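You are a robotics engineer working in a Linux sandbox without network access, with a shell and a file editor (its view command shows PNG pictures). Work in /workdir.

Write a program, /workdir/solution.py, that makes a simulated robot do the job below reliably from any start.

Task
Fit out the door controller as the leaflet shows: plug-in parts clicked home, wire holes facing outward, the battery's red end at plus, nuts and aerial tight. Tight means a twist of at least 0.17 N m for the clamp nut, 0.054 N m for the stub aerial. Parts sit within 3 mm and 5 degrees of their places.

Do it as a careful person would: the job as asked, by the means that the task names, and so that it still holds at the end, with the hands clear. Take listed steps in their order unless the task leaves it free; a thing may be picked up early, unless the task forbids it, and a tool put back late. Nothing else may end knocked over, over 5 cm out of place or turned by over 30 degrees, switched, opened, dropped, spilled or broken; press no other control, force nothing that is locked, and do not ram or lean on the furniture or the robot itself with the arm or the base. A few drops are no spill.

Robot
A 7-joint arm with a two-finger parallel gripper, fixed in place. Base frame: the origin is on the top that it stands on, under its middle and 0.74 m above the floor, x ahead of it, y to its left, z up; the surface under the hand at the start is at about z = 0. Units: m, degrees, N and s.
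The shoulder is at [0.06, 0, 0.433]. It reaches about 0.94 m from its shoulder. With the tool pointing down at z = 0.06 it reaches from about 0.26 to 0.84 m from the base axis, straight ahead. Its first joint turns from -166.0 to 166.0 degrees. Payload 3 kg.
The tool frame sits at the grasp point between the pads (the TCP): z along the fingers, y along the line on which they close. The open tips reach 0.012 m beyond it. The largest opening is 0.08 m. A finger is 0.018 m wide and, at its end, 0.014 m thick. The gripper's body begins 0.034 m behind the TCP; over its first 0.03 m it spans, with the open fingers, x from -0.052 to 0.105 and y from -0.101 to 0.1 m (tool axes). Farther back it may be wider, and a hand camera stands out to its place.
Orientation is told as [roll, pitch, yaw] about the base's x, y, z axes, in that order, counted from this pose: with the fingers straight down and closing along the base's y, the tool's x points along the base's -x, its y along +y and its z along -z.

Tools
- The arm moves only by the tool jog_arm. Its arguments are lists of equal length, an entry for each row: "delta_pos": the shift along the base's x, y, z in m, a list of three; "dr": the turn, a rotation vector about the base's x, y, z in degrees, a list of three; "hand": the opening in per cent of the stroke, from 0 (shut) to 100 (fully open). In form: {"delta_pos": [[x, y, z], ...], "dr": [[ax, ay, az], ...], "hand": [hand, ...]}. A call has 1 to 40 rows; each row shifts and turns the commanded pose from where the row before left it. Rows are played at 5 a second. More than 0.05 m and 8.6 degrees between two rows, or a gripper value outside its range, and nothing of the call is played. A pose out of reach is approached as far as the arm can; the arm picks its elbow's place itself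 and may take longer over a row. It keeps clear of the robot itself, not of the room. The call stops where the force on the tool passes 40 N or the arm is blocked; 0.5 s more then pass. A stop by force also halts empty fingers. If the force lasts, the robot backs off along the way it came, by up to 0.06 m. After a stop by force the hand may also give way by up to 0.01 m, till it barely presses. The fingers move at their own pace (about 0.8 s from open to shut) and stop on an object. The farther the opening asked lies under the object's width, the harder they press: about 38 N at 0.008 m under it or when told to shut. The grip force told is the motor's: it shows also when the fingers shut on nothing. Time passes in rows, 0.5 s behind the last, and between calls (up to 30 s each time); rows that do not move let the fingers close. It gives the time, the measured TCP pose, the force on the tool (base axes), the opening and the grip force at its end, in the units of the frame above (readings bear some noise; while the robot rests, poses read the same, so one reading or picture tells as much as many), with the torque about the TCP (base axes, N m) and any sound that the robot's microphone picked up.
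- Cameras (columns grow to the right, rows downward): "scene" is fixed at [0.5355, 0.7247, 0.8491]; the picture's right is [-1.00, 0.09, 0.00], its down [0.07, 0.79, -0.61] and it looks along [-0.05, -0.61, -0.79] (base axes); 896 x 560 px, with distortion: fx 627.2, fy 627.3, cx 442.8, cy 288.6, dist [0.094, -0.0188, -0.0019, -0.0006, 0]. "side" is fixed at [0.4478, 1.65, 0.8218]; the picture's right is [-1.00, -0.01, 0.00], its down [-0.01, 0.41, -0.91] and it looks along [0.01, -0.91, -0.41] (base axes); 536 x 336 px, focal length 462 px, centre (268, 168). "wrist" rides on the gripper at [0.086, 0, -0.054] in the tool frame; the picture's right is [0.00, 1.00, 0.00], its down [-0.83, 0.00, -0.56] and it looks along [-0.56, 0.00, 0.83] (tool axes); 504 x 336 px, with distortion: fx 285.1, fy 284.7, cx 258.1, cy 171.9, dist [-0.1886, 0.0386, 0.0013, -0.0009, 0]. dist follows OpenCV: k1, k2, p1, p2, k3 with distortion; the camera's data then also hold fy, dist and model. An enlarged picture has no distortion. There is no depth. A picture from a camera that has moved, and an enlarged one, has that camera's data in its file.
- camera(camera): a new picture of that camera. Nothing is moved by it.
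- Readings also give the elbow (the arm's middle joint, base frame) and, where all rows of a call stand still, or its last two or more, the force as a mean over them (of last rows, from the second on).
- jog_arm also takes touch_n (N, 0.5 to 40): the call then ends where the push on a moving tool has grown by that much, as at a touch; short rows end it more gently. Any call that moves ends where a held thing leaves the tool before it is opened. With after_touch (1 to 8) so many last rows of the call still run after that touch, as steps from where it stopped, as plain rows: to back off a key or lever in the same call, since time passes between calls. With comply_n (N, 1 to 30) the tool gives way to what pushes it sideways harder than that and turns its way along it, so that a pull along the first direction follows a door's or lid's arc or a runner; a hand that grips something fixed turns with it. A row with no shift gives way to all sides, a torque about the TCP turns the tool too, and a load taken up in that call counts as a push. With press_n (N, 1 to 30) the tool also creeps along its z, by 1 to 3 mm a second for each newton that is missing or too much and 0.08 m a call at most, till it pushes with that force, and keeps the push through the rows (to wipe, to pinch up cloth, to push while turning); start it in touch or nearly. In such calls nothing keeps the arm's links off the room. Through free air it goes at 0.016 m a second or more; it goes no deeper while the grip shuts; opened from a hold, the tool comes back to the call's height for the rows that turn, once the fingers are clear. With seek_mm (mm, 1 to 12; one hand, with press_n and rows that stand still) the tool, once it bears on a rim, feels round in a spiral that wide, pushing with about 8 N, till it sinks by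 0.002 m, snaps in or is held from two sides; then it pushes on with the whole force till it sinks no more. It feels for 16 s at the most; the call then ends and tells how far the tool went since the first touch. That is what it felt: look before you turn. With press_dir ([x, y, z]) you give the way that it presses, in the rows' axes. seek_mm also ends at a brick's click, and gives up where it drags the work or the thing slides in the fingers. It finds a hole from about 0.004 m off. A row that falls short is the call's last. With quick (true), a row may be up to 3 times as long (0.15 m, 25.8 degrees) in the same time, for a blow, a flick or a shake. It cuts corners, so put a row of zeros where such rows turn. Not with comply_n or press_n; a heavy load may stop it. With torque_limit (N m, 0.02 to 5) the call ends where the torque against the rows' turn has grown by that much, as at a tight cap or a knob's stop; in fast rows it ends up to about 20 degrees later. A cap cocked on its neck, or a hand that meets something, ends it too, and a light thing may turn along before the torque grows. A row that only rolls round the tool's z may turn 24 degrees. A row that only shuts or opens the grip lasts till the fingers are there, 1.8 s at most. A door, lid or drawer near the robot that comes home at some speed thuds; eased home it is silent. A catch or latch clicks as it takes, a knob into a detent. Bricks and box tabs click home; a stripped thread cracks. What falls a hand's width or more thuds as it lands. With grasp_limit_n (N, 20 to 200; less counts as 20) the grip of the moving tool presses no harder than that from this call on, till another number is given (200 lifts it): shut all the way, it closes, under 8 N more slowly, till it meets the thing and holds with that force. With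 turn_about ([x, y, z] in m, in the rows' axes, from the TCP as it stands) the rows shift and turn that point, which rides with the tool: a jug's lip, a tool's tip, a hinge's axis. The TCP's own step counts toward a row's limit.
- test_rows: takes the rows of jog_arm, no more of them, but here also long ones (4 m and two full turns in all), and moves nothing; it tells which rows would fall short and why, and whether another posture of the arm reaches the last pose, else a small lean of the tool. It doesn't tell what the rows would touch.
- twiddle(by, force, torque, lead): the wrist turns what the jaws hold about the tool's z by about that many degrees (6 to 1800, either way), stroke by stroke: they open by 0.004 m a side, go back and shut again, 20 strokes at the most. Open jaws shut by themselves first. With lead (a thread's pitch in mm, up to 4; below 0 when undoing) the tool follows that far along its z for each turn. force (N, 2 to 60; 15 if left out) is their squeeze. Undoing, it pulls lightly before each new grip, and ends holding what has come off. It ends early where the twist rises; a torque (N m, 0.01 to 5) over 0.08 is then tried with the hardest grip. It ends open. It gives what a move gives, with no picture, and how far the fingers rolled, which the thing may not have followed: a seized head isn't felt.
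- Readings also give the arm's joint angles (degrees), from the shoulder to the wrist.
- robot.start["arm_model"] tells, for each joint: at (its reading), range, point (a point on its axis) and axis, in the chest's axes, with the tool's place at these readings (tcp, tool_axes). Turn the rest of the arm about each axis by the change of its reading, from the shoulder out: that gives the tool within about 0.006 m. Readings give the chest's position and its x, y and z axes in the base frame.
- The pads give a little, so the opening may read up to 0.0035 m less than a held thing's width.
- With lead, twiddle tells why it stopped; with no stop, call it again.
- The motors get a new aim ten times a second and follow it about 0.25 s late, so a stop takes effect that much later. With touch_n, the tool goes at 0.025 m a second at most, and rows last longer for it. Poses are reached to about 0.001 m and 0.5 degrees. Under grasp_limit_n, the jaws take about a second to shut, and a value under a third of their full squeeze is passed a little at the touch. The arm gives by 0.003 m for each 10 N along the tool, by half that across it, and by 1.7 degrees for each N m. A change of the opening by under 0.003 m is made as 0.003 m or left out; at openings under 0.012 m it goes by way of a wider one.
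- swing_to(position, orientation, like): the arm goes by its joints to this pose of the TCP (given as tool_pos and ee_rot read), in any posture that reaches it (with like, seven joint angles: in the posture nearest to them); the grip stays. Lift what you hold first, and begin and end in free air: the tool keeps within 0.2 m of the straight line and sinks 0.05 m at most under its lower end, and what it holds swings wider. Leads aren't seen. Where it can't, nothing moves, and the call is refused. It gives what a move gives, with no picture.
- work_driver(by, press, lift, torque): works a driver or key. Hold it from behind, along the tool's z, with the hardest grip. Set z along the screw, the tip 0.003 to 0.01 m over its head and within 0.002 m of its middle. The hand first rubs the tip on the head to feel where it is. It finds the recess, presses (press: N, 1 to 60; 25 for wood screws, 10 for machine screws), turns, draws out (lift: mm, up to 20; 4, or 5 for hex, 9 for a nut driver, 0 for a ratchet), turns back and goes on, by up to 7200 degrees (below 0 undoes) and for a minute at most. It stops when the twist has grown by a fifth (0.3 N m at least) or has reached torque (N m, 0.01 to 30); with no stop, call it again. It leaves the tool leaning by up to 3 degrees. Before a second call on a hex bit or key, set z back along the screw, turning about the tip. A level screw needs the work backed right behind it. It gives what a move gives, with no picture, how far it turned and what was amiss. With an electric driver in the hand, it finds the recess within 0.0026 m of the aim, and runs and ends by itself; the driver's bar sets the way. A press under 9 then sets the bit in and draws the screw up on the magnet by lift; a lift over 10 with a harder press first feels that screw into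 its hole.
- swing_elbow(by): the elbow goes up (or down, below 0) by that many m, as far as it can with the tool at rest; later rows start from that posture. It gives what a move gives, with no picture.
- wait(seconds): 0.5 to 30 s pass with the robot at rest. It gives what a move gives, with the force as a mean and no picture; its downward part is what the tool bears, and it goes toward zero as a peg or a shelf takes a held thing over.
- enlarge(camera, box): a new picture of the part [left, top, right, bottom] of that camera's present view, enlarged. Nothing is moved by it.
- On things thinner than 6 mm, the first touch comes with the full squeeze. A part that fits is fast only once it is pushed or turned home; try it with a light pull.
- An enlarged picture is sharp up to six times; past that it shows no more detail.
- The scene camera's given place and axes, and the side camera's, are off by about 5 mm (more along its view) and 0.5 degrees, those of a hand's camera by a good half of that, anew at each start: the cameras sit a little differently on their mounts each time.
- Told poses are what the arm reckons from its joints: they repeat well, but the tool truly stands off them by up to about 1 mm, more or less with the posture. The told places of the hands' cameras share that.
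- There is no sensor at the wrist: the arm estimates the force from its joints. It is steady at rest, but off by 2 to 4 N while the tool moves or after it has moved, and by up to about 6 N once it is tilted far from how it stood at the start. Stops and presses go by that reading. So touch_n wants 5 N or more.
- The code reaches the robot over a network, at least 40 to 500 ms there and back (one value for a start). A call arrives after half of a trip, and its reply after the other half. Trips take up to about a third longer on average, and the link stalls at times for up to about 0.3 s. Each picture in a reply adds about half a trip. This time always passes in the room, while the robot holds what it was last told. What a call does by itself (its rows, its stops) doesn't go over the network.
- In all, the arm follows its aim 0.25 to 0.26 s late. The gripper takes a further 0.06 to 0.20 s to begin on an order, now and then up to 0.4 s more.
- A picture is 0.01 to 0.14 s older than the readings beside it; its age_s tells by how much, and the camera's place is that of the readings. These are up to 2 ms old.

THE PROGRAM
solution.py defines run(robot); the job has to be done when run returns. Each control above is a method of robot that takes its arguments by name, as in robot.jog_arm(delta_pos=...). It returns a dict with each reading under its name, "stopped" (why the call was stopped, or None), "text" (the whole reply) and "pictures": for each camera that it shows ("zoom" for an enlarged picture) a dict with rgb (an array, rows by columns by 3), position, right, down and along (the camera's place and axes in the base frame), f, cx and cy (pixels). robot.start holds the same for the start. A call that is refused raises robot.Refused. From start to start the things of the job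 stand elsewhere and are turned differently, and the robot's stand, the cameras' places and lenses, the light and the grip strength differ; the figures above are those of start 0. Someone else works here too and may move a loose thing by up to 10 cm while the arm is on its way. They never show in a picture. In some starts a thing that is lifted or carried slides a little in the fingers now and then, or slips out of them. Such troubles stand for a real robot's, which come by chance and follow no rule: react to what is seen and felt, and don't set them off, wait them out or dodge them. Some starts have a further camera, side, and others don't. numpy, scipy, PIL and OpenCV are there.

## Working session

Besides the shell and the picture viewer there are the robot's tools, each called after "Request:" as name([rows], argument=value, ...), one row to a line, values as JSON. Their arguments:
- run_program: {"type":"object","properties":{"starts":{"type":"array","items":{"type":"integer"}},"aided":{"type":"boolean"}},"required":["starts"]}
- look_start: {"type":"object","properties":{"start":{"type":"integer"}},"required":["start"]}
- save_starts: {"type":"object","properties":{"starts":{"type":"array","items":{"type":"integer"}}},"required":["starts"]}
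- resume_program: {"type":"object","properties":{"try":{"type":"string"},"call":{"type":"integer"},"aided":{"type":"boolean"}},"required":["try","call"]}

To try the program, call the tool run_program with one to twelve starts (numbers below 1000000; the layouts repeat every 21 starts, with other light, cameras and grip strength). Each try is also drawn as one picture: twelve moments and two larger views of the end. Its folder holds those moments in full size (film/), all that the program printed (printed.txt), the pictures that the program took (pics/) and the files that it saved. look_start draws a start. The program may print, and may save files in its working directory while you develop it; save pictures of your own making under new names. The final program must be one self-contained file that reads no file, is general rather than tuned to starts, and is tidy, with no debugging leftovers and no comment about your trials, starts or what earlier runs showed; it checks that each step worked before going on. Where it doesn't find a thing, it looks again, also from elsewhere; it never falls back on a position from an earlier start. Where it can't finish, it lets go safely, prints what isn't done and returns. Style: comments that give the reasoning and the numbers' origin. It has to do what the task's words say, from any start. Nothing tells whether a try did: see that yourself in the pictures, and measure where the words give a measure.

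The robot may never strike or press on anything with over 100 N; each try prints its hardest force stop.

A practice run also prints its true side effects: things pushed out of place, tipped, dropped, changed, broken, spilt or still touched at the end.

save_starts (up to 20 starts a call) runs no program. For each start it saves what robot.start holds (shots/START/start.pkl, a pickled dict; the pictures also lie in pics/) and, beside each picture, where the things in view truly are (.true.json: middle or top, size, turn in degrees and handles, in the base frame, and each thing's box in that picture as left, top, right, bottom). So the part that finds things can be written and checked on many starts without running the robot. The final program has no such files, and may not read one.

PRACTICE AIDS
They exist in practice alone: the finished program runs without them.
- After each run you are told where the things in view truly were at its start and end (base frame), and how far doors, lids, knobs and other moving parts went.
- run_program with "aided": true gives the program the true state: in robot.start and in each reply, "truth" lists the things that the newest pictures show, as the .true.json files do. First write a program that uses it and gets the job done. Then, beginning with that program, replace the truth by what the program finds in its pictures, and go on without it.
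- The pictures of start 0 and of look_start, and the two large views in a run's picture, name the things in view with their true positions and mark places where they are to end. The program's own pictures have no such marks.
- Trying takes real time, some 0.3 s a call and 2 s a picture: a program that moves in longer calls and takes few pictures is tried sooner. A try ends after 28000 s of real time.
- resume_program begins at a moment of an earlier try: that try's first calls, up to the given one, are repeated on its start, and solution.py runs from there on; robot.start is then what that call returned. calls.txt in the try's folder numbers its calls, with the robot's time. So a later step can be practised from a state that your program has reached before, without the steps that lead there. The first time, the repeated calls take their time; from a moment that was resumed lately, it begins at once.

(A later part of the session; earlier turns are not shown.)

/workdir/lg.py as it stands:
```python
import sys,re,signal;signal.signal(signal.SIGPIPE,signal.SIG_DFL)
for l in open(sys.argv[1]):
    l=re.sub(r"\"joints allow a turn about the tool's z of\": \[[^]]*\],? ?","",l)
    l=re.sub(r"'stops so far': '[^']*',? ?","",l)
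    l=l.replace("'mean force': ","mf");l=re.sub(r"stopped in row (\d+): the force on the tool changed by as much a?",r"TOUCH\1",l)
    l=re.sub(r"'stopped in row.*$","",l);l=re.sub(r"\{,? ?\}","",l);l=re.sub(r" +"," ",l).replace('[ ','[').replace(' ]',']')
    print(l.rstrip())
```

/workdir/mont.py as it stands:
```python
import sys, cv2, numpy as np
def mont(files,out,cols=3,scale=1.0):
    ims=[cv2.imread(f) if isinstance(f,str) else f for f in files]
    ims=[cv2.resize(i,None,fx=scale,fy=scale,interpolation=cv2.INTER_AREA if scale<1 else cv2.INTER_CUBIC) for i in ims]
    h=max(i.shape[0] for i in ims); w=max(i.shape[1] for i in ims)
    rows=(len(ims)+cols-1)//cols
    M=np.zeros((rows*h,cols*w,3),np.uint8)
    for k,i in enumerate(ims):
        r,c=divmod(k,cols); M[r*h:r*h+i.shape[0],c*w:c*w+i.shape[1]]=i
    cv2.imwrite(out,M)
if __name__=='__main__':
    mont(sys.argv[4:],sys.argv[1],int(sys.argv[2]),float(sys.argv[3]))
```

```bash
cd /workdir && grep -n "" runs/025_start3/out.txt | head -1; python3 lg.py runs/025_start3/out.txt | grep -v " fit d" | awk '$1>=255 && $1<=345' | cut -c1-220; ls runs/025_start3 | head -80 | tr '\n' ' '
```

```text
1:8 12 match_board 0.59
256 483 REFUSED swing_to it found no way there; nothing moved from [6.5, -11.9, 28.8, 153.4, 7.8, 66.0, 34.9] {'position': [0.20906584691912128, 0.05760485916086787, 0.08805513627132909], 'orientation': [-3.1805546814635
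258 485 REFUSED swing_to it found no way there; nothing moved from [-1.7, 5.5, 22.9, 161.2, -20.4, 46.5, 31.4] {'position': [0.20906584691912128, 0.05760485916086787, 0.08805513627132909], 'orientation': [-3.180554681463
260 487 REFUSED swing_to it found no way there; nothing moved from [-8.2, 14.3, 22.3, 165.1, -34.6, 36.5, 29.7] {'position': [0.20906584691912128, 0.05760485916086787, 0.08805513627132909], 'orientation': [-3.18055468146
262 488 REFUSED swing_to it found no way there; nothing moved from [-12.1, 18.9, 22.6, 167.0, -42.0, 31.7, 29.1] {'position': [0.20906584691912128, 0.05760485916086787, 0.08805513627132909], 'orientation': [-3.1805546814
263 490 jog [-28.8 8.8 -12.7] z 89.3 F [1.7, 1.9, 0.0] o 27.9 {'out of reach, approached as far as the arm can': "row 3 (row 3: the arm would meet the robot's body; short by 0.004 m and 1.0 degrees)"}
263 490 TROUBLE in take stopped on the way: out of reach
264 492 jog {'touch_n': 15} [0. 0. 20.] z 110.3 F [-0.2, 1.8, -1.1] o 27.9
264 492 RECOVERED from stopped on the way: out of reach
265 496 jog {'touch_n': 15} [0. 0. 19.] z 128.8 F [-0.9, 0.9, -0.6] o 27.9
267 499 match_board 0.48
267 499 settled d049 [0.6 -0. -0.3 -0.1 -0.1 0.]
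267 499 agree 0.43
267 499 settled d050 [0.6 -0. -0.3 -0.1 -0.1 0.5]
267 499 agree 0.43
267 499 CHECK_BOARD [0. 0. 0. 0. 0. 0.] 1.7
267 499 PLAN none red fuse 0.9
267 499 PLAN none red fuse 5.6
267 499 DRAG (array([223.37, 12.36, 28.02]), array([0., -15., -155.]), np.float64(0.08), array([10.42, -59.09, 0.])) 1.6
272 518 look_again d051 [0.5 -0.1 -0.1 0.2 -0.1 0.1]
272 518 shares 0.87
274 524 jog {'touch_n': 6} [0. 0. -50.4] z 28.3 F [-0.6, 1.7, 1.5] o 79.9 TOUCH11
275 525 jog {'touch_n': 6} [0. 0. -3.3] z 28.3 F [-1.4, 1.9, 2.1] o 79.9 TOUCH1
277 528 jog {'touch_n': 15} [10.4 -59.1 0.] z 27.4 F [-0.5, 1.3, 3.3] o 79.9 TOUCH4
279 532 jog {'touch_n': 15} [0. 0. 40.3] z 76.5 F [-0.3, 1.8, -0.6] o 79.9
284 540 interpret d052 red fuse 2 score 300 lead 123 [0.76 0.76] [211.3 55.8 11.] up [0. 1. -0.] 1.6
284 540 PLAN none red fuse 0.8
284 540 PLAN red fuse up [0. 1. -0.] width 22.0 32 at [0.2 12.3 14.] lean 30 SNATCH 6.0
286 551 REFUSED swing_to it found no way there; nothing moved from [70.0, 21.2, -29.1, 157.4, 15.1, 44.0, 66.1] {'position': [0.20899296054643865, 0.05318567896884205, 0.0880551362713291], 'orientation': [-3.180554681463
288 554 REFUSED swing_to it found no way there; nothing moved from [25.5, 22.3, -2.3, 163.3, -18.3, 35.6, 47.8] {'position': [0.20899296054643865, 0.05318567896884205, 0.0880551362713291], 'orientation': [-3.180554681463
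290 556 REFUSED swing_to it found no way there; nothing moved from [4.5, 22.9, 10.3, 166.0, -33.6, 31.6, 37.6] {'position': [0.20899296054643865, 0.05318567896884205, 0.0880551362713291], 'orientation': [-3.1805546814635
292 557 REFUSED swing_to it found no way there; nothing moved from [-6.5, 23.0, 16.9, 167.5, -42.1, 29.4, 33.0] {'position': [0.20899296054643865, 0.05318567896884205, 0.0880551362713291], 'orientation': [-3.180554681463
293 559 jog [-1.8 5.8 2.8] z 85.4 F [0.0, 2.4, -0.2] o 32.4 {'out of reach, approached as far as the arm can': "row 1 (row 1: the arm would meet the robot's body; short by 0.002 m and 4.0 degrees)"}
293 559 TROUBLE in take stopped on the way: out of reach
294 561 jog {'touch_n': 15} [0. 0. 20.] z 105.6 F [1.0, 2.0, -0.7] o 32.4
294 561 RECOVERED from stopped on the way: out of reach
295 563 jog {'touch_n': 15} [0. 0. 26.4] z 132.1 F [-0.4, 2.1, -1.0] o 32.4
297 565 match_board 0.48
297 565 settled d053 [0.2 -0.1 -0.3 -0. -0.1 0.]
297 565 agree 0.44
297 565 settled d054 [0.2 -0.1 -0.3 -0. -0.1 0.]
297 565 agree 0.44
297 565 CHECK_BOARD [0. 0. 0. 0. 0. 0.] 1.4
297 565 PLAN none red fuse 0.8
297 565 PLAN red fuse up [0. 1. -0.] width 22.0 32 at [-1. 13. 16.5] lean -15 SNATCH 6.2
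302 582 look_again d055 [0.3 0.1 0.2 -0.5 0.4 0.2]
302 582 shares 0.9
304 587 jog {'touch_n': 7} [0. 0. -41.9] z 23.6 F [0.1, 0.1, 1.6] o 32.4
305 587 look_again d056 [-0.5 -0.2 -0.6 -0. -0. -0.]
305 587 shares 9
306 589 jog [0. 0. 0.] z 23.7 F [-0.3, 0.4, 1.1] o 22.7 stopped in row 1: the force on the tool passed its limit at
307 591 jog {'touch_n': 15} [0. 0. 44.4] z 67.9 F [-1.3, -0.6, -1.5] o 15.4
307 591 low_route None 0.0
309 594 REFUSED swing_to it found no way there; nothing moved from [-0.7, 27.8, 31.2, 158.2, 137.9, -17.1, 51.5] {'position': [0.5165546566564605, 0.15882558064638855, 0.27654791536699674], 'orientation': [2.450232048107
314 604 jog {'touch_n': 6} [0. 0. -44.] z 24.2 F [-0.8, 0.9, 2.3] o 15.3
315 606 jog {'touch_n': 5} [0. 0. -16.] z 14.2 F [-0.3, 1.2, 1.8] o 15.3 TOUCH8
316 608 jog {'touch_n': 5} [0. 0. -6.1] z 14.2 F [0.2, 1.2, 1.8] o 15.3 TOUCH3
319 612 jog {'touch_n': 15} [0. 0. 27.9] z 42.9 F [-0.3, 2.0, -2.0] o 31.4
320 615 jog {'touch_n': 15} [0. 0. 23.] z 65.8 F [-1.0, 1.4, -1.4] o 31.4
324 619 interpret d057 red fuse 2 score -129 lead 4 [0. -1.] [379. -249.9 2.7] up [0.96 -0.1 -0.27] 1.2
330 625 look_over d058 [376.53 -265.06 3.05]
334 632 interpret d059 red fuse 2 score -83 lead 7 [0.25 -0.94] [385.2 -235.1 4.2] up [0.99 -0.13 -0.04] 1.3
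cal.pkl calls.txt d001_study_blue_plug.jpg d001_study_blue_plug.pkl d002_study_green_plug.jpg d002_study_green_plug.pkl d003_study_purple_fuse.jpg d003_study_purple_fuse.pkl d004_study_red_fuse.jpg d004_study_red_fuse.pkl d005_study_relay.jpg d005_study_relay.pkl d006_study_relay.jpg d006_study_relay.pkl d007_study_orange_plug.jpg d007_study_orange_plug.pkl d008_study_battery.jpg d008_study_battery.pkl d009_study_battery.jpg d009_study_battery.pkl d010_study_grey_plug.jpg d010_study_grey_plug.pkl d011_study_radio_module.jpg d011_study_radio_module.pkl d012_study_battery_clamp.jpg d012_study_battery_clamp.pkl d013_study_red_fuse.jpg d013_study_red_fuse.pkl d014_study_purple_fuse.jpg d014_study_purple_fuse.pkl d015_study_clamp_nut.jpg d015_study_clamp_nut.pkl d016_study_clamp_nut.jpg d016_study_clamp_nut.pkl d017_study_speech_card.jpg d017_study_speech_card.pkl d018_study_battery_clamp.jpg d018_study_battery_clamp.pkl d019_study_battery_clamp.jpg d019_study_battery_clamp.pkl d020_study_grey_plug.jpg d020_study_grey_plug.pkl d021_study_radio_module.jpg d021_study_radio_module.pkl d022_study_radio_module.jpg d022_study_radio_module.pkl d023_study_grey_plug.jpg d023_study_grey_plug.pkl d024_study_battery_clamp.jpg d024_study_battery_clamp.pkl d025_study_stub_aerial.jpg d025_study_stub_aerial.pkl d026_study_grey_plug.jpg d026_study_grey_plug.pkl d027_study_radio_module.jpg d027_study_radio_module.pkl d028_study_battery_clamp.jpg d028_study_battery_clamp.pkl d029_study_grey_plug.jpg d029_study_grey_plug.pkl d030_study_radio_module.jpg d030_study_radio_module.pkl d031_study_battery_clamp.jpg d031_study_battery_clamp.pkl d032_look_again.jpg d032_look_again.pkl d033_look_again.jpg d033_look_again.pkl d034_fit.jpg d034_fit.pkl d035_fit.jpg d035_fit.pkl d036_fit.jpg d036_fit.pkl d037_study_red_fuse.jpg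 d037_study_red_fuse.pkl d038_look_again.jpg d038_look_again.pkl d039_look_again.jpg d039_look_again.pkl 
```

```bash
cd /workdir && grep -E "^(304|306|307) " runs/025_start3/texts.txt | cut -c1-900; grep -E "^(28[0-9]|30[0-9]|31[0-9]) " runs/025_start3/truth.txt | cut -c1-200; python3 - <<'E'
from mont import mont
mont(['runs/025_start3/d055_look_again.jpg','runs/025_start3/d056_look_again.jpg'],'v/m1.png',1)
E
grep -iE "hardest|side effect|broken|100 N" runs/025_start3/printed.txt | head; ls runs/025_start3/film runs/025_start3/pics | head -40 | tr '\n' ' '
```

```text
304 jog_arm {'touch_n': 7} [  0.     0.   -41.92] 40.0 time_s: 586.8 | tool_pos: [0.207, 0.0525, 0.0236] | ee_rot: [-0.2, -14.8, -159.8] | ft_force: [0.1, 0.1, 1.6] | ft_torque: [-0.07, -0.04, -0.03] | opening: 0.0324 | finger_force: 0.1 | joint angles: [34.7, 43.0, 3.3, 152.8, 126.3, 2.8, 70.6] | elbow: [0.2842, 0.1612, 0.608] | joints allow a turn about the tool's z of: [50.0, -10.0] | chest position: [0.0001, -0.0, 0.4329] | chest axes: [[1.0, 0.0, 0.0], [0.0, 1.0, 0.0], [0.0, 0.0, 1.0]]
306 jog_arm {} [0. 0. 0.] 0.0 time_s: 588.7 | tool_pos: [0.2071, 0.0519, 0.0237] | ee_rot: [-0.1, -15.3, -159.9] | ft_force: [-0.3, 0.4, 1.1] | mean force: [-0.38, 1.89, 5.91] | ft_torque: [-0.06, -0.05, -0.04] | opening: 0.0227 | finger_force: 0.1 | joint angles: [33.1, 43.1, 4.4, 152.7, 125.2, 1.8, 71.3] | elbow: [0.2879, 0.156, 0.607] | joints allow a turn about the tool's z of: [50.0, -10.0] | chest position: [0.0001, -0.0, 0.4329] | chest axes: [[1.0, 0.0, 0.0], [0.0, 1.0, 0.0], [0.0, 0.0, 1.0]] | stops so far: 1, the hardest at 40 N | stopped in row 1: the force on the tool passed its limit at 40 N (the readings are from after the stop); the commanded pose is now the measured one
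307 jog_arm {'touch_n': 15} [ 0.   0.  44.4] 0.0 time_s: 591.4 | tool_pos: [0.2073, 0.0522, 0.0679] | ee_rot: [-0.1, -15.3, -159.9] | ft_force: [-1.3, -0.6, -1.5] | ft_torque: [0.03, -0.04, -0.04] | opening: 0.0154 | finger_force: 36.0 | joint angles: [18.4, 34.5, 17.3, 158.2, 120.2, -6.8, 74.4] | elbow: [0.2839, 0.0999, 0.6491] | joints allow a turn about the tool's z of: [50.0, -40.0] | chest position: [0.0001, -0.0, 0.4329] | chest axes: [[1.0, 0.0, 0.0], [0.0, 1.0, 0.0], [0.0, 0.0, 1.0]] | stops so far: 1, the hardest at 40 N
281 red plug-in fuse [0.211, 0.056, 0.011] -44.0 90 [0.008, 0.014]
284 red plug-in fuse [0.211, 0.056, 0.011] -44.0 90 [0.008, 0.014]
302 red plug-in fuse [0.211, 0.056, 0.011] -44.0 90 [0.008, 0.014]
305 red plug-in fuse [0.211, 0.056, 0.011] -44.0 90 [0.008, 0.014]
runs/025_start3/film: 00_0s.png 01_71s.png 02_119s.png 03_289s.png 04_575s.png 05_880s.png 06_1086s.png 07_1490s.png 08_2039s.png 09_2643s.png 10_2933s.png 11_3321s.png  runs/025_start3/pics: 000_scene.json 000_scene.png 000_side.json 000_side.png 000_wrist.json 000_wrist.png 003_zoom.json 003_zoom.png 006_zoom.json 006_zoom.png 010_zoom.json 010_zoom.png 012_zoom.json 012_zoom.png 013_zoom.json 013_zoom.png 016_zoom.json 016_zoom.png 017_zoom.json 017_zoom.png 018_zoom.json 018_zoom.png 019_zoom.json 019_zoom.png 022_zoom.json 
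```

View /workdir/v/m1.png

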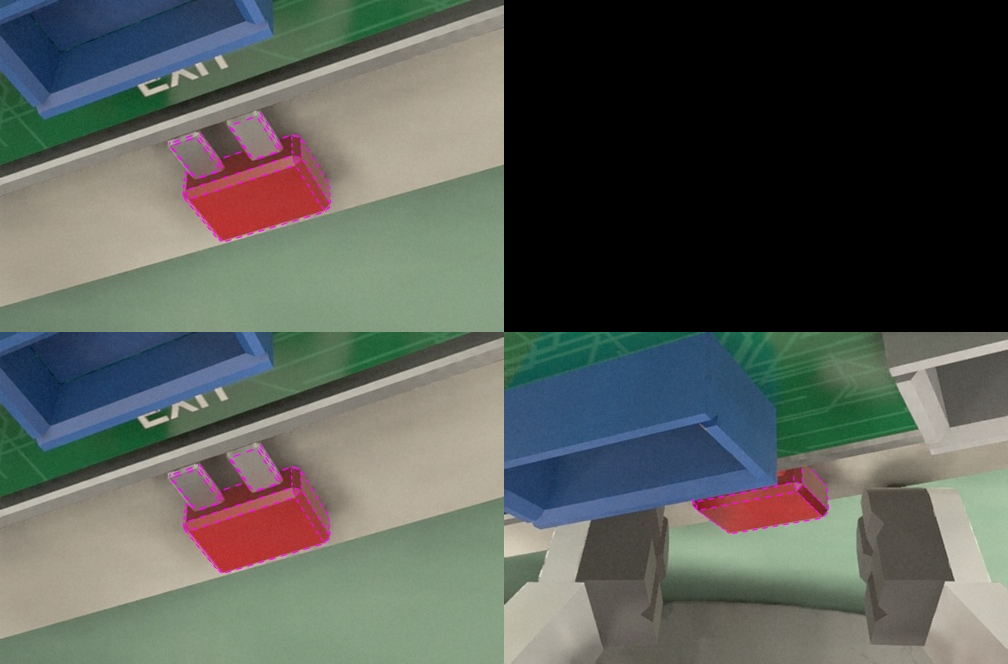

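```bash
cd /workdir && grep -n -o -E "^[0-9]+ [a-z_]+|stops so far: [0-9]+, the hardest at [0-9]+ N" runs/025_start3/texts.txt | awk -F: '{ if ($2 ~ /stops/) { if ($3!=p) print c, $3; p=$3 } else c=$2 }'; for d in runs/02[45]_start*; do echo $d $(grep -o -E "stops so far: [0-9]+, the hardest at [0-9]+ N" $d/texts.txt | tail -1); done
```

```text
306 jog_arm  1, the hardest at 40 N
958 jog_arm  2, the hardest at 120 N
1195 jog_arm  3, the hardest at 120 N
runs/024_start136 stops so far: 1, the hardest at 40 N
runs/024_start29
runs/024_start37
runs/024_start38
runs/024_start39
runs/024_start44
runs/024_start54 stops so far: 1, the hardest at 40 N
runs/024_start57 stops so far: 2, the hardest at 57 N
runs/024_start63 stops so far: 1, the hardest at 55 N
runs/024_start70 stops so far: 1, the hardest at 40 N
runs/025_start1
runs/025_start11 stops so far: 1, the hardest at 55 N
runs/025_start13
runs/025_start14 stops so far: 2, the hardest at 45 N
runs/025_start19 stops so far: 1, the hardest at 40 N
runs/025_start3 stops so far: 3, the hardest at 120 N
runs/025_start4 stops so far: 2, the hardest at 57 N
runs/025_start5 stops so far: 2, the hardest at 40 N
runs/025_start6 stops so far: 2, the hardest at 45 N
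runs/025_start9
```

```bash
cd /workdir && python3 lg.py runs/025_start3/out.txt | grep -v " fit d" | awk '$1>=925 && $1<=970' | cut -c1-200;  grep -E "^(95[5-9]) " runs/025_start3/texts.txt | cut -c1-1000; for d in runs/02[45]_start*; do grep -E "passed its limit|is blocked" $d/texts.txt | while read -r l; do echo $d $(echo "$l" | cut -c1-70) $(echo "$l" | grep -o -E "opening: [0-9.]+|hardest at [0-9]+ N|limit at [0-9]+ N"); done; done
```

```text
928 1693 CHECK True [0.84 0.84]
930 1697 jog {'touch_n': 6} [0. 0. -49.8] z 29.1 F [0.0, 0.6, 2.2] o 15.2
931 1699 jog {'touch_n': 5} [0. 0. -6.] z 27.3 F [-0.2, 0.2, 2.1] o 15.2 TOUCH4
932 1701 jog {'touch_n': 5} [0. 0. -3.9] z 27.3 F [-0.2, 0.2, 2.0] o 15.2 TOUCH3
935 1706 jog {'touch_n': 15} [0. 0. 43.] z 71.2 F [-0.9, 1.2, -0.4] o 24.2
936 1707 jog {'touch_n': 15} [0. 0. 4.7] z 75.3 F [0.3, 1.9, -0.9] o 24.2
940 1711 interpret d211 grey plug 2 score 412 lead 124 [0.61 0.51] [373.4 -270.2 18.7] up [1. 0. 0.] 2.4
940 1711 PLAN grey plug up [1. 0. 0.] width 16.0 24 at [7.1 0. 25.7] lean 55 (-35, 'SEAT') 0.4
943 1720 look_again d212 [0.6 0.3 0. -0. 0. 0.1]
943 1720 shares 0.82
945 1724 jog {'touch_n': 7} [0. 0. -49.8] z 25.5 F [-0.7, -1.1, 1.5] o 24.2
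946 1724 look_again d213 [-0.1 -0. 0. 0. 0. -0.1]
946 1724 shares 0.79
949 1731 jog {'touch_n': 15} [0. 0. 53.] z 79.3 F [-0.6, -1.0, -2.3] o 15.2
949 1731 low_route 6 0.1
956 1742 CHECK True [0.72 0.72]
958 1746 jog {'touch_n': 8} [0. 0. -23.7] z 64.9 F [-0.5, 1.6, 3.8] o 15.2 stopped in row 5: the force on the tool passed its limit at
959 1748 jog {'touch_n': 8} [-1. 1.8 -4.6] z 63.0 F [-1.9, -2.1, 5.0] o 15.2 TOUCH1
960 1749 jog {'touch_n': 8} [-0.6 1.1 -3.] z 63.2 F [-0.3, 0.8, 0.6] o 15.2 TOUCH1
961 1749 CHECK True [0.71 0.71]
963 1749 as_seen d218 [-0.5 0.4 -0.5 0.2 0. -0.2]
963 1749 LINEUP shift [-0.5 0.5 -0.4]
964 1752 jog {'touch_n': 10} [-1.1 1.6 0.] z 63.9 F [-0.1, -2.0, 6.0] o 15.2
965 1754 jog {'touch_n': 14} [0. 0. -24.6] z 62.7 F [-6.9, -12.7, 26.8] o 15.2 TOUCH5
965 1754 PUSH 14 left 18.6 clicked False
966 1755 jog {'touch_n': 15} [0. 0. 3.] z 65.6 F [0.7, -0.5, 0.1] o 15.2
967 1755 CHECK True [0.71 0.71]
967 1755 TROUBLE in enter the part has slid too far between the pads
967 1755 TROUBLE in seat the part has slid too far between the pads
968 1758 jog {'touch_n': 15} [0. 0. 20.] z 85.2 F [1.1, -0.7, -1.0] o 15.2
968 1758 low_route 3 0.0
955 swing_to {} [0.]  time_s: 1741.8 | tool_pos: [0.2827, 0.0406, 0.0843] | ee_rot: [0.0, -35.6, 134.7] | ft_force: [1.1, -0.5, 2.9] | ft_torque: [-0.09, 0.0, 0.18] | opening: 0.0152 | finger_force: 36.2 | joint angles: [-56.8, 33.2, 38.2, 163.5, -10.9, 22.6, -141.1] | elbow: [0.227, -0.162, 0.6621] | chest position: [0.0001, -0.0, 0.4329] | chest axes: [[1.0, 0.0, 0.0], [0.0, 1.0, 0.0], [0.0, 0.0, 1.0]] | stops so far: 1, the hardest at 40 N
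957 jog_arm {} [0. 0. 0.] 0.0 time_s: 1743.7 | tool_pos: [0.2827, 0.0407, 0.0843] | ee_rot: [0.0, -35.7, 134.7] | ft_force: [1.1, -0.5, 2.9] | mean force: [1.13, -0.48, 2.94] | ft_torque: [-0.11, 0.0, 0.17] | opening: 0.0152 | finger_force: 36.4 | joint angles: [-56.9, 33.2, 38.2, 163.4, -10.8, 22.6, -141.1] | elbow: [0.227, -0.163, 0.662] | joints allow a turn about the tool's z of: [300.0, -110.0] | chest position: [0.0001, -0.0, 0.4329] | chest axes: [[1.0, 0.0, 0.0], [0.0, 1.0, 0.0], [0.0, 0.0, 1.0]] | stops so far: 1, the hardest at 40 N
958 jog_arm {'touch_n': 8} [  0.     0.   -23.72] 0.0 time_s: 1745.7 | tool_pos: [0.2835, 0.039, 0.0649] | ee_rot: [-2.5, -34.5, 135.4] | ft_force: [-0.5, 1.6, 3.8] | ft_torque: [-0.18, -0.22, 0.06] | opening: 0.0152 | finger_force: 35.6 | joint angles: [-54.0, 37.3, 33.1, 162.6, -13.5, 17.0, -141.7] | elbow: [0.241, -0.1731, 0.6431] | joints allow a turn about the tool's z of: [310.0, -100.0] | chest position: [-0.0, -0.0001, 0.4329] | chest axes: [[1.0, 0.0, 0.0003], [0.0, 1.0, 0.0002], [-0.0003, -0.0002, 1.0]] | stops so far: 2, the hardest at 120 N | stopped in row 5: the force on the tool passed its limit at 120 N (the readings are from after the stop); the commanded pose is now the measured one
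959 jog_arm {'touch_n': 8} [-0.96  1.76 -4.56] 0.0 time_s: 1747.5 | tool_pos: [0.2838, 0.0392, 0.063] | ee_rot: [-1.3, -34.8, 135.2] | ft_force: [-1.9, -2.1, 5.0] | ft_torque: [0.16, -0.39, -0.1] | opening: 0.0152 | finger_force: 36.1 | joint angles: [-52.6, 37.4, 32.5, 161.9, -13.6, 18.0, -140.9] | elbow: [0.2452, -0.1702, 0.642] | joints allow a turn about the tool's z of: [310.0, -100.0] | chest position: [0.0001, -0.0, 0.4329] | chest axes: [[1.0, 0.0, 0.0], [0.0, 1.0, 0.0], [0.0, 0.0, 1.0]] | stops so far: 2, the hardest at 120 N | stopped in row 1: the force on the tool changed by as much as was asked; the commanded pose now lies on the row's line, as far along as the tool got
runs/024_start136 884 jog_arm {'touch_n': 24} [ 0. 0. -13.54] 0.0 time_s: 1434.5 opening: 0.0248 hardest at 40 N limit at 40 N
runs/024_start54 638 jog_arm {} [0. 0. 0.] 0.0 time_s: 947.2 | tool_pos: [0.4875, -0.04 opening: 0.0381 hardest at 40 N limit at 40 N
runs/024_start57 707 jog_arm {'touch_n': 40} [ 0. 0. -13.77] 0.0 time_s: 1046.2 opening: 0.027 hardest at 42 N limit at 42 N
runs/024_start57 774 jog_arm {'touch_n': 24} [ 0. 0. -14.1] 0.0 time_s: 1139.8 | t opening: 0.0387 hardest at 57 N limit at 57 N
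runs/024_start63 511 jog_arm {} [0. 0. 5.21] 0.0 time_s: 742.5 | tool_pos: [0.5405, opening: 0.0 hardest at 55 N limit at 55 N
runs/024_start70 230 jog_arm {'touch_n': 24} [ 0. 0. -13.2] 0.0 time_s: 383.0 | to opening: 0.0178 hardest at 40 N limit at 40 N
runs/025_start11 1214 jog_arm {'touch_n': 40} [ 0. 0. -12.47] 0.0 time_s: 2199.8 opening: 0.0391 hardest at 55 N limit at 55 N
runs/025_start14 919 jog_arm {'touch_n': 14} [ 0. 0. -21.26] 0.0 time_s: 1333.0 opening: 0.0151 hardest at 40 N limit at 40 N
runs/025_start14 922 jog_arm {'touch_n': 40} [ -0. -0.55 -21.28] 0.0 time_s: 1340.3 opening: 0.0151 hardest at 45 N limit at 45 N
runs/025_start19 1212 jog_arm {'touch_n': 24} [ 0. 0. -13.61] 0.0 time_s: 1718.2 opening: 0.0248 hardest at 40 N limit at 40 N
runs/025_start3 306 jog_arm {} [0. 0. 0.] 0.0 time_s: 588.7 | tool_pos: [0.2071, 0.051 opening: 0.0227 hardest at 40 N limit at 40 N
runs/025_start3 958 jog_arm {'touch_n': 8} [ 0. 0. -23.72] 0.0 time_s: 1745.7 | opening: 0.0152 hardest at 120 N limit at 120 N
runs/025_start3 1195 jog_arm {'touch_n': 40} [ 0. 0. -21.13] 0.0 time_s: 2169.8 opening: 0.0154 hardest at 120 N limit at 40 N
runs/025_start4 1395 jog_arm {'touch_n': 7} [ 0. 0. -66.99] 35.0 time_s: 1970.7 opening: 0.0281 hardest at 57 N limit at 57 N
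runs/025_start4 1396 jog_arm {'touch_n': 7} [ -0.19 -0.02 -15.01] 35.0 time_s: 1971.6 opening: 0.0281 hardest at 57 N limit at 40 N
runs/025_start5 1257 jog_arm {'touch_n': 40} [ 0. 0. -14.26] 0.0 time_s: 1991.0 opening: 0.0387 hardest at 40 N limit at 40 N
runs/025_start5 1476 jog_arm {'touch_n': 6} [ 0. 0. -36.9] 100.0 time_s: 2365.5 | opening: 0.08 hardest at 40 N limit at 40 N
runs/025_start6 745 jog_arm {'touch_n': 40} [ 0. 0. -20.31] 0.0 time_s: 1313.2 opening: 0.0295 hardest at 45 N limit at 45 N
runs/025_start6 1044 jog_arm {'touch_n': 40} [ 0. 0. -15.15] 0.0 time_s: 1810.1 opening: 0.027 hardest at 45 N limit at 40 N
```

```bash
cd /workdir && cat src/d_kinematics.py && grep -n -E "HAND|FLANGE|PEDESTAL|FINGER|CAMERA" src/b_models.py
```

```text
# ---------------------------------------------------------------- the arm's joints

# Link lengths of the arm (a Franka Panda), as the joint axes in robot.start["arm_model"] give them.
UPPER_ARM, FOREARM, ELBOW_OFFSET, WRIST_OFFSET, WRIST_TO_TCP = 0.316, 0.384, 0.0825, 0.088, 0.207
BALL = 0.06
DOWN = np.diag([-1.0, 1.0, -1.0])


def spin(axis, degrees):
    """Rotation matrices about a coordinate axis (0, 1, 2) for an array of angles."""
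    c, s = np.cos(np.radians(degrees)), np.sin(np.radians(degrees))
    R = np.zeros(np.shape(degrees) + (3, 3))
    i, j = (axis + 1) % 3, (axis + 2) % 3
    R[..., axis, axis], R[..., i, i], R[..., j, j], R[..., j, i], R[..., i, j] = 1, c, c, s, -s
    return R


class Joints:
    """Forward and inverse kinematics for arrays of postures (degrees, as the robot tells them)."""

    def __init__(self, start):
        model = start['arm_model']
        self.low, self.high = np.array(model['range'], float).T
        self.shoulder = np.add(start['chest position'], model['point'][1])

    def chain(self, q):
        """The TCP pose, and the centres of balls that cover the arm from the elbow (first five) to the flange."""
        q = np.moveaxis(np.asarray(q, float), -1, 0)
        upper = spin(2, q[0]) @ spin(1, q[1]) @ spin(2, q[2])
        elbow = self.shoulder + upper @ [ELBOW_OFFSET, 0, UPPER_ARM]
        lower = upper @ spin(1, q[3])
        wrist = elbow + lower @ [-ELBOW_OFFSET, 0, FOREARM]
        fore = lower @ spin(2, q[4])
        last = fore @ spin(1, q[5])
        T = np.zeros(q.shape[1:] + (4, 4))
        T[..., :3, :3] = last @ spin(2, q[6])
        T[..., :3, 3] = wrist + last @ [-WRIST_OFFSET, 0, WRIST_TO_TCP]
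        T[..., 3, 3] = 1
        balls = [elbow + lower @ d for d in ([0, 0.05, 0], [0, -0.05, 0], [-ELBOW_OFFSET, 0, 0.09], [-ELBOW_OFFSET, 0, 0.17])]
        balls += [wrist + fore @ d for d in ([0, 0.05, -0.11], [0, 0.07, 0], [0, 0, 0])]
        balls += [T[..., :3, 3] - d * T[..., :3, 2] for d in (0.235, 0.17)]
        return T, np.stack(balls, -2)

    def leverage(self, q, T):
        """The nudge (6 x 7) that each radian of each joint gives to a pose T which rides on the tool."""
        moved = self.chain(q + 0.01 * np.eye(7))[0] @ inv(self.chain(q)[0]) @ T
        return np.array([difference(U, T) for U in moved]).T / np.radians(0.01)

    def self_gap(self, q, T, balls):
        """How far wrist and hand stay from the robot's own column and shoulder, and the hand from the forearm."""
        hand = place(T, HAND_OUTLINE)
        points = np.concatenate([hand, balls[..., 4:, :]], -2) - self.shoulder
        radius = np.r_[np.zeros(len(HAND_OUTLINE)), np.full(balls.shape[-2] - 4, BALL)]
        # The column is 0.06 m in radius and widens to its foot; the shoulder sticks out 0.13 m to both sides.
        column = np.linalg.norm(points - Z * points[..., 2:].clip(-0.4, 0), axis=-1) - np.interp(points[..., 2], [-0.31, -0.18], [0.085, 0.062])
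        axis = spin(2, q[..., 0])[..., None, :, 1]
        centre = axis * (points * axis).sum(-1, keepdims=True).clip(-0.07, 0.07) + Z * points[..., 2:].clip(-0.04, 0)
        shoulder = np.linalg.norm(points - centre, axis=-1) - BALL
        forearm = np.linalg.norm(hand[..., None, :] - balls[..., None, 2:6, :], axis=-1) - BALL
        return np.minimum((np.minimum(column, shoulder) - radius).min(-1), forearm.min((-1, -2)))

    def legs(self, q0, q1):
        """Postures that cut the even run of the joints from q0 to q1 into pieces which swing_to takes directly."""
        share = np.linspace(0, 1, 17)[:, None]
        p = self.chain(q0 + share * (q1 - q0))[0][:, :3, 3]
        # It allows the tool 0.2 m off the straight line, and 0.05 m under its lower end.
        off_line = np.linalg.norm(p - p[0] - share * (p[-1] - p[0]), axis=1).max()
        if off_line < 0.14 and p[:, 2].min() > min(p[0, 2], p[-1, 2]) - 0.03 and np.abs(q1 - q0).max() < 130:
            return [q1]
        return self.legs(q0, (q0 + q1) / 2) + self.legs((q0 + q1) / 2, q1)

    def strain(self, q):
        """A cost that is low for natural postures, and high near a joint's end or a stretched elbow (27 degrees)."""
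        spare = np.minimum(q - np.maximum(self.low, [-999, -999, -999, 27, -999, -999, -999]), self.high - q)
        # An elbow out to the side or far back sweeps through room that the camera has not seen.
        astray = (np.sin(np.radians(q[..., 1])) * np.sin(np.radians(q[..., 2]))) ** 2 + (np.minimum(q[..., 1] + 35, 0) / 45) ** 2
        return (np.maximum(1 - spare / 18, 0) ** 2 + np.maximum(1 - spare / 5, 0)).sum(-1) + 0.5 * astray + 0.05 * (q[..., 2] / 90) ** 2 + 0.05 * (q[..., 4] / 90) ** 2

    def postures(self, T, step=10.0):
        """For n TCP poses, the postures (n, m, 7) that reach them, the last joint sampled; NaN where none does."""
        q7 = np.arange(self.low[6] + 4, self.high[6], step)
        last = T[:, None, :3, :3] @ spin(2, -q7)
        to_wrist = T[:, None, :3, 3] - last @ [-WRIST_OFFSET, 0, WRIST_TO_TCP] - self.shoulder
        a, b = np.hypot(UPPER_ARM, ELBOW_OFFSET), np.hypot(FOREARM, ELBOW_OFFSET)
        with np.errstate(invalid='ignore', divide='ignore'):
            # The elbow's angle follows from the distance between shoulder and wrist centre.
            q4 = (np.arccos(((to_wrist ** 2).sum(-1) - a * a - b * b) / (2 * a * b))
                  + np.arctan2(ELBOW_OFFSET, UPPER_ARM) + np.arctan2(ELBOW_OFFSET, FOREARM))
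            # That same line, in the forearm's axes and in those of the last link, gives joints 5 and 6.
            u = ELBOW_OFFSET * (np.cos(q4) - 1) - UPPER_ARM * np.sin(q4)
            w = ELBOW_OFFSET * np.sin(q4) + UPPER_ARM * np.cos(q4) + FOREARM
            seen = np.einsum('nmij,nmi->nmj', last, to_wrist)
            q5 = np.arcsin(-seen[..., 1] / u)
            q5 = np.concatenate([q5, np.where(q5 > 0, np.pi, -np.pi) - q5], 1)
            q4, u, w, seen, last = (np.concatenate([v, v], 1) for v in (q4, u, w, seen, last))
            q6 = np.arctan2(u * np.cos(q5), w) - np.arctan2(seen[..., 0], seen[..., 2])
            q4, q5, q6 = np.degrees([q4, q5, (q6 + np.pi / 2) % (2 * np.pi) - np.pi / 2])
            upper = last @ spin(1, -q6) @ spin(2, -q5) @ spin(1, -q4)
            q1, q2, q3 = np.degrees([np.arctan2(upper[..., 1, 2], upper[..., 0, 2]), np.arccos(upper[..., 2, 2]),
                                     np.arctan2(upper[..., 2, 1], -upper[..., 2, 0])])
            q = np.stack([q1, q2, q3, q4, q5, q6, np.broadcast_to(np.tile(q7, 2), q1.shape)], -1)
            # The shoulder reaches the same pose bent the other way.
            other = q * [1, -1, 1, 1, 1, 1, 1] - 180 * np.sign(q) * [1, 0, 1, 0, 0, 0, 0]
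            q = np.concatenate([q, other], 1)
            q[~((q > self.low) & (q < self.high)).all(-1)] = np.nan
        return q
127:PEDESTAL = Shape([box(-26, 43, 347, 348, 70, 102, 'black'), lathe(-145, 160, [(45, 102), (45, 1200)], 'black', 8)], 20 * MM)
130:CAMERA = pose((0.086, 0, -0.054), np.array([[0, 1, 0], [-0.8264, 0, -0.5631], [-0.5631, 0, 0.8264]]).T)
131:HAND = Shape([Piece(np.array([(sx * x, sy * 102, z) for x, z in ((17, -34), (22, -64), (32, -100), (32, -126))
134:              Piece(11.8 * CORNERS @ CAMERA[:3, :3].T + [91.3, 0, -64.3], 'black'),
137:FINGER = Shape([Piece(np.array([(s * x, y, z) for s in (-1, 1) for x, y, z in (
140:FLANGE = lathe(0, 0, [(50, -270), (50, -105)], 'white', 16)
141:HAND_SKIN = np.vstack([piece.rim(spacing * MM) for piece, spacing in zip(HAND.pieces + [FLANGE], (14, 9, 9, 9, 22))])
142:HAND_OUTLINE = np.vstack([HAND.pieces[0].rim(0.09), HAND.pieces[1].corners[::2], HAND.pieces[2].corners])
143:FINGER_SKIN = FINGER.pieces[0].rim(4 * MM)
```

```bash
cd /workdir && python3 lg.py runs/025_start3/out.txt | grep -E "TROUBLE|PLAN|DROP|FITTED|FAILED|PUSH" | awk '$1>=560 && $1<=1210' | cut -c1-170; ls runs/025_start3/pics | awk -F_ '$1>=940 && $1<=975' | tr '\n' ' '; ls runs/025_start3 | grep -E "d21[4-9]|pkz" | tr '\n' ' '
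```

```text
586 1034 PLAN purple fuse up [-0. 1. -0.] width 19.0 27 at [0. 12.9 20.5] lean 50 (-40, 'SEAT') 1.1
612 1080 PUSH 14 left 8.3 clicked False
613 1083 PUSH 24 left 0.5 clicked True
615 1086 FITTED purple fuse cpu 237 real 2543
615 1086 PLAN grey plug up [-0. 1. -0.] width 37.5 46 at [0. 16.2 20.4] lean -35 (55, 'stage [373. -270.] up [0. 0. 1.]') 3.4
645 1142 PLAN grey plug up [-0. 0. 1.] width 16.0 24 at [0. 0. 24.] lean 0 (0, 'SEAT') 0.9
652 1157 TROUBLE in take the fingers met something above the part
666 1178 PLAN grey plug up [-0. 0. 1.] width 16.0 24 at [0. 0. 24.] lean 0 (0, 'SEAT') 0.9
674 1199 TROUBLE in take the fingers met something above the part
689 1222 PLAN grey plug up [0. 0. 1.] width 37.5 46 at [0. 0. 26.3] lean 0 (0, 'SEAT') 0.9
707 1258 DROP grey plug [-9. 19. -0.]
707 1258 TROUBLE in seat dropped
732 1300 PLAN grey plug up [0. 0. -1.] width 37.5 46 at [0. -0.8 6.6] lean -15 (-15, 'stage [373. -270.] up [0. 0. -1.]') 1.4
741 1325 TROUBLE in take the fingers met something above the part
757 1350 PLAN grey plug up [-0. -0. -1.] width 37.5 46 at [0. -0.8 6.6] lean 15 (15, 'stage [373. -270.] up [0. 0. -1.]') 1.5
766 1376 TROUBLE in take the fingers met something above the part
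783 1404 PLAN grey plug up [0. 0. -1.] width 37.5 46 at [0. -1.5 6.9] lean 30 (30, 'stage [373. -270.] up [0. 0. -1.]') 1.4
790 1426 TROUBLE in take the fingers met something above the part
805 1449 PLAN grey plug up [-0. 0. -1.] width 16.0 24 at [-0.3 0. -0.3] lean 5 (5, 'stage [373. -270.] up [0. 0. -1.]') 1.3
814 1473 TROUBLE in take the fingers met something above the part
829 1497 PLAN grey plug up [-0. 0. -1.] width 16.0 24 at [0.5 0. -0.3] lean -10 (-10, 'stage [373. -270.] up [0. 0. -1.]') 1.3
838 1521 TROUBLE in take the fingers met something above the part
854 1546 PLAN grey plug up [0. 0. -1.] width 37.5 46 at [0. -0.8 6.6] lean 15 (15, 'stage [373. -270.] up [0. 0. -1.]') 1.4
864 1573 TROUBLE in take the fingers met something above the part
881 1601 PLAN grey plug up [-0. 0. -1.] width 16.0 24 at [0.3 0. -0.3] lean 5 (5, 'stage [373. -270.] up [0. 0. -1.]') 1.2
911 1662 PLAN grey plug up [0. 0. -1.] width 16.0 24 at [6.9 0. 4.7] lean -30 (60, 'stage [386. -269.] up [1. 0. 0.]') 1.2
940 1711 PLAN grey plug up [1. 0. 0.] width 16.0 24 at [7.1 0. 25.7] lean 55 (-35, 'SEAT') 0.4
965 1754 PUSH 14 left 18.6 clicked False
967 1755 TROUBLE in enter the part has slid too far between the pads
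967 1755 TROUBLE in seat the part has slid too far between the pads
985 1788 PLAN grey plug up [-0. 0. 1.] width 37.5 46 at [0. 0. 26.3] lean 0 (0, 'SEAT') 0.9
1006 1824 PUSH 14 left 1.5 clicked False
1007 1826 PUSH 24 left 0.2 clicked True
1009 1830 FITTED grey plug cpu 375 real 4292
1009 1830 PLAN none blue plug 0.2
1009 1830 PLAN blue plug up [0.44 0.89 0.07] width 26.0 42 at [2.2 9. 15.4] lean 10 SNATCH 4.6
1033 1881 PLAN blue plug up [0. 1. -0.] width 22.5 30 at [0. 15.4 23.4] lean 55 (-35, 'SEAT') 0.6
1034 1885 TROUBLE in take no way for the arm
1037 1890 PLAN blue plug up [0. 1. -0.] width 22.5 30 at [0. 15.4 23.4] lean 55 (-35, 'SEAT') 0.5
1038 1894 TROUBLE in take no way for the arm
1041 1897 PLAN blue plug up [0. 1. -0.] width 22.5 30 at [0. 7.6 16.4] lean 0 (0, 'stage [373. -257.] up [0. 1. 0.]') 0.9
1066 1944 PLAN blue plug up [0. 1. -0.] width 22.5 30 at [0. 15.4 23.4] lean 55 (-35, 'SEAT') 0.5
1086 1979 DROP blue plug [-1. -25. -0.]
1086 1979 TROUBLE in seat dropped
1104 2006 PLAN blue plug up [0. 1. -0.] width 22.5 30 at [0. 9.6 10.6] lean -25 (-25, 'stage [373. -257.] up [0. 1. 0.]') 0.7
1134 2062 PLAN blue plug up [-0. 1. -0.] width 22.5 30 at [0. 15.4 23.4] lean 55 (-35, 'SEAT') 0.4
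1152 2092 TROUBLE in line_up the part has slid too far between the pads
1152 2092 TROUBLE in seat the part has slid too far between the pads
1171 2126 PLAN blue plug up [-0. -0. 1.] width 16.0 24 at [0.3 0. 24.] lean 5 (5, 'SEAT') 0.8
1192 2162 PUSH 14 left 7.0 clicked False
1193 2164 PUSH 24 left 6.9 clicked False
1194 2167 PUSH 34 left 6.6 clicked False
1195 2170 PUSH 45 left 4.6 clicked False
1196 2171 TROUBLE in enter the part has given way between the pads
1196 2171 TROUBLE in seat the part has given way between the pads
941_zoom.json 941_zoom.png 944_zoom.json 944_zoom.png 950_zoom.json 950_zoom.png 953_zoom.json 953_zoom.png 955_zoom.json 955_zoom.png 960_zoom.json 960_zoom.png 970_zoom.json 970_zoom.png 973_zoom.json 973_zoom.png 975_zoom.json 975_zoom.png d214_fit.jpg d214_fit.pkl d215_fit.jpg d215_fit.pkl d216_fit.jpg d216_fit.pkl d217_fit.jpg d217_fit.pkl d218_as_seen.jpg d218_as_seen.pkl d219_fit.jpg d219_fit.pkl state00.pkz state01.pkz state02.pkz state03.pkz state04.pkz state05.pkz state06.pkz state07.pkz stock.pkz tight1009.pkz tight1273.pkz tight1355.pkz tight240.pkz tight254.pkz tight267.pkz tight284.pkz tight297.pkz 
```

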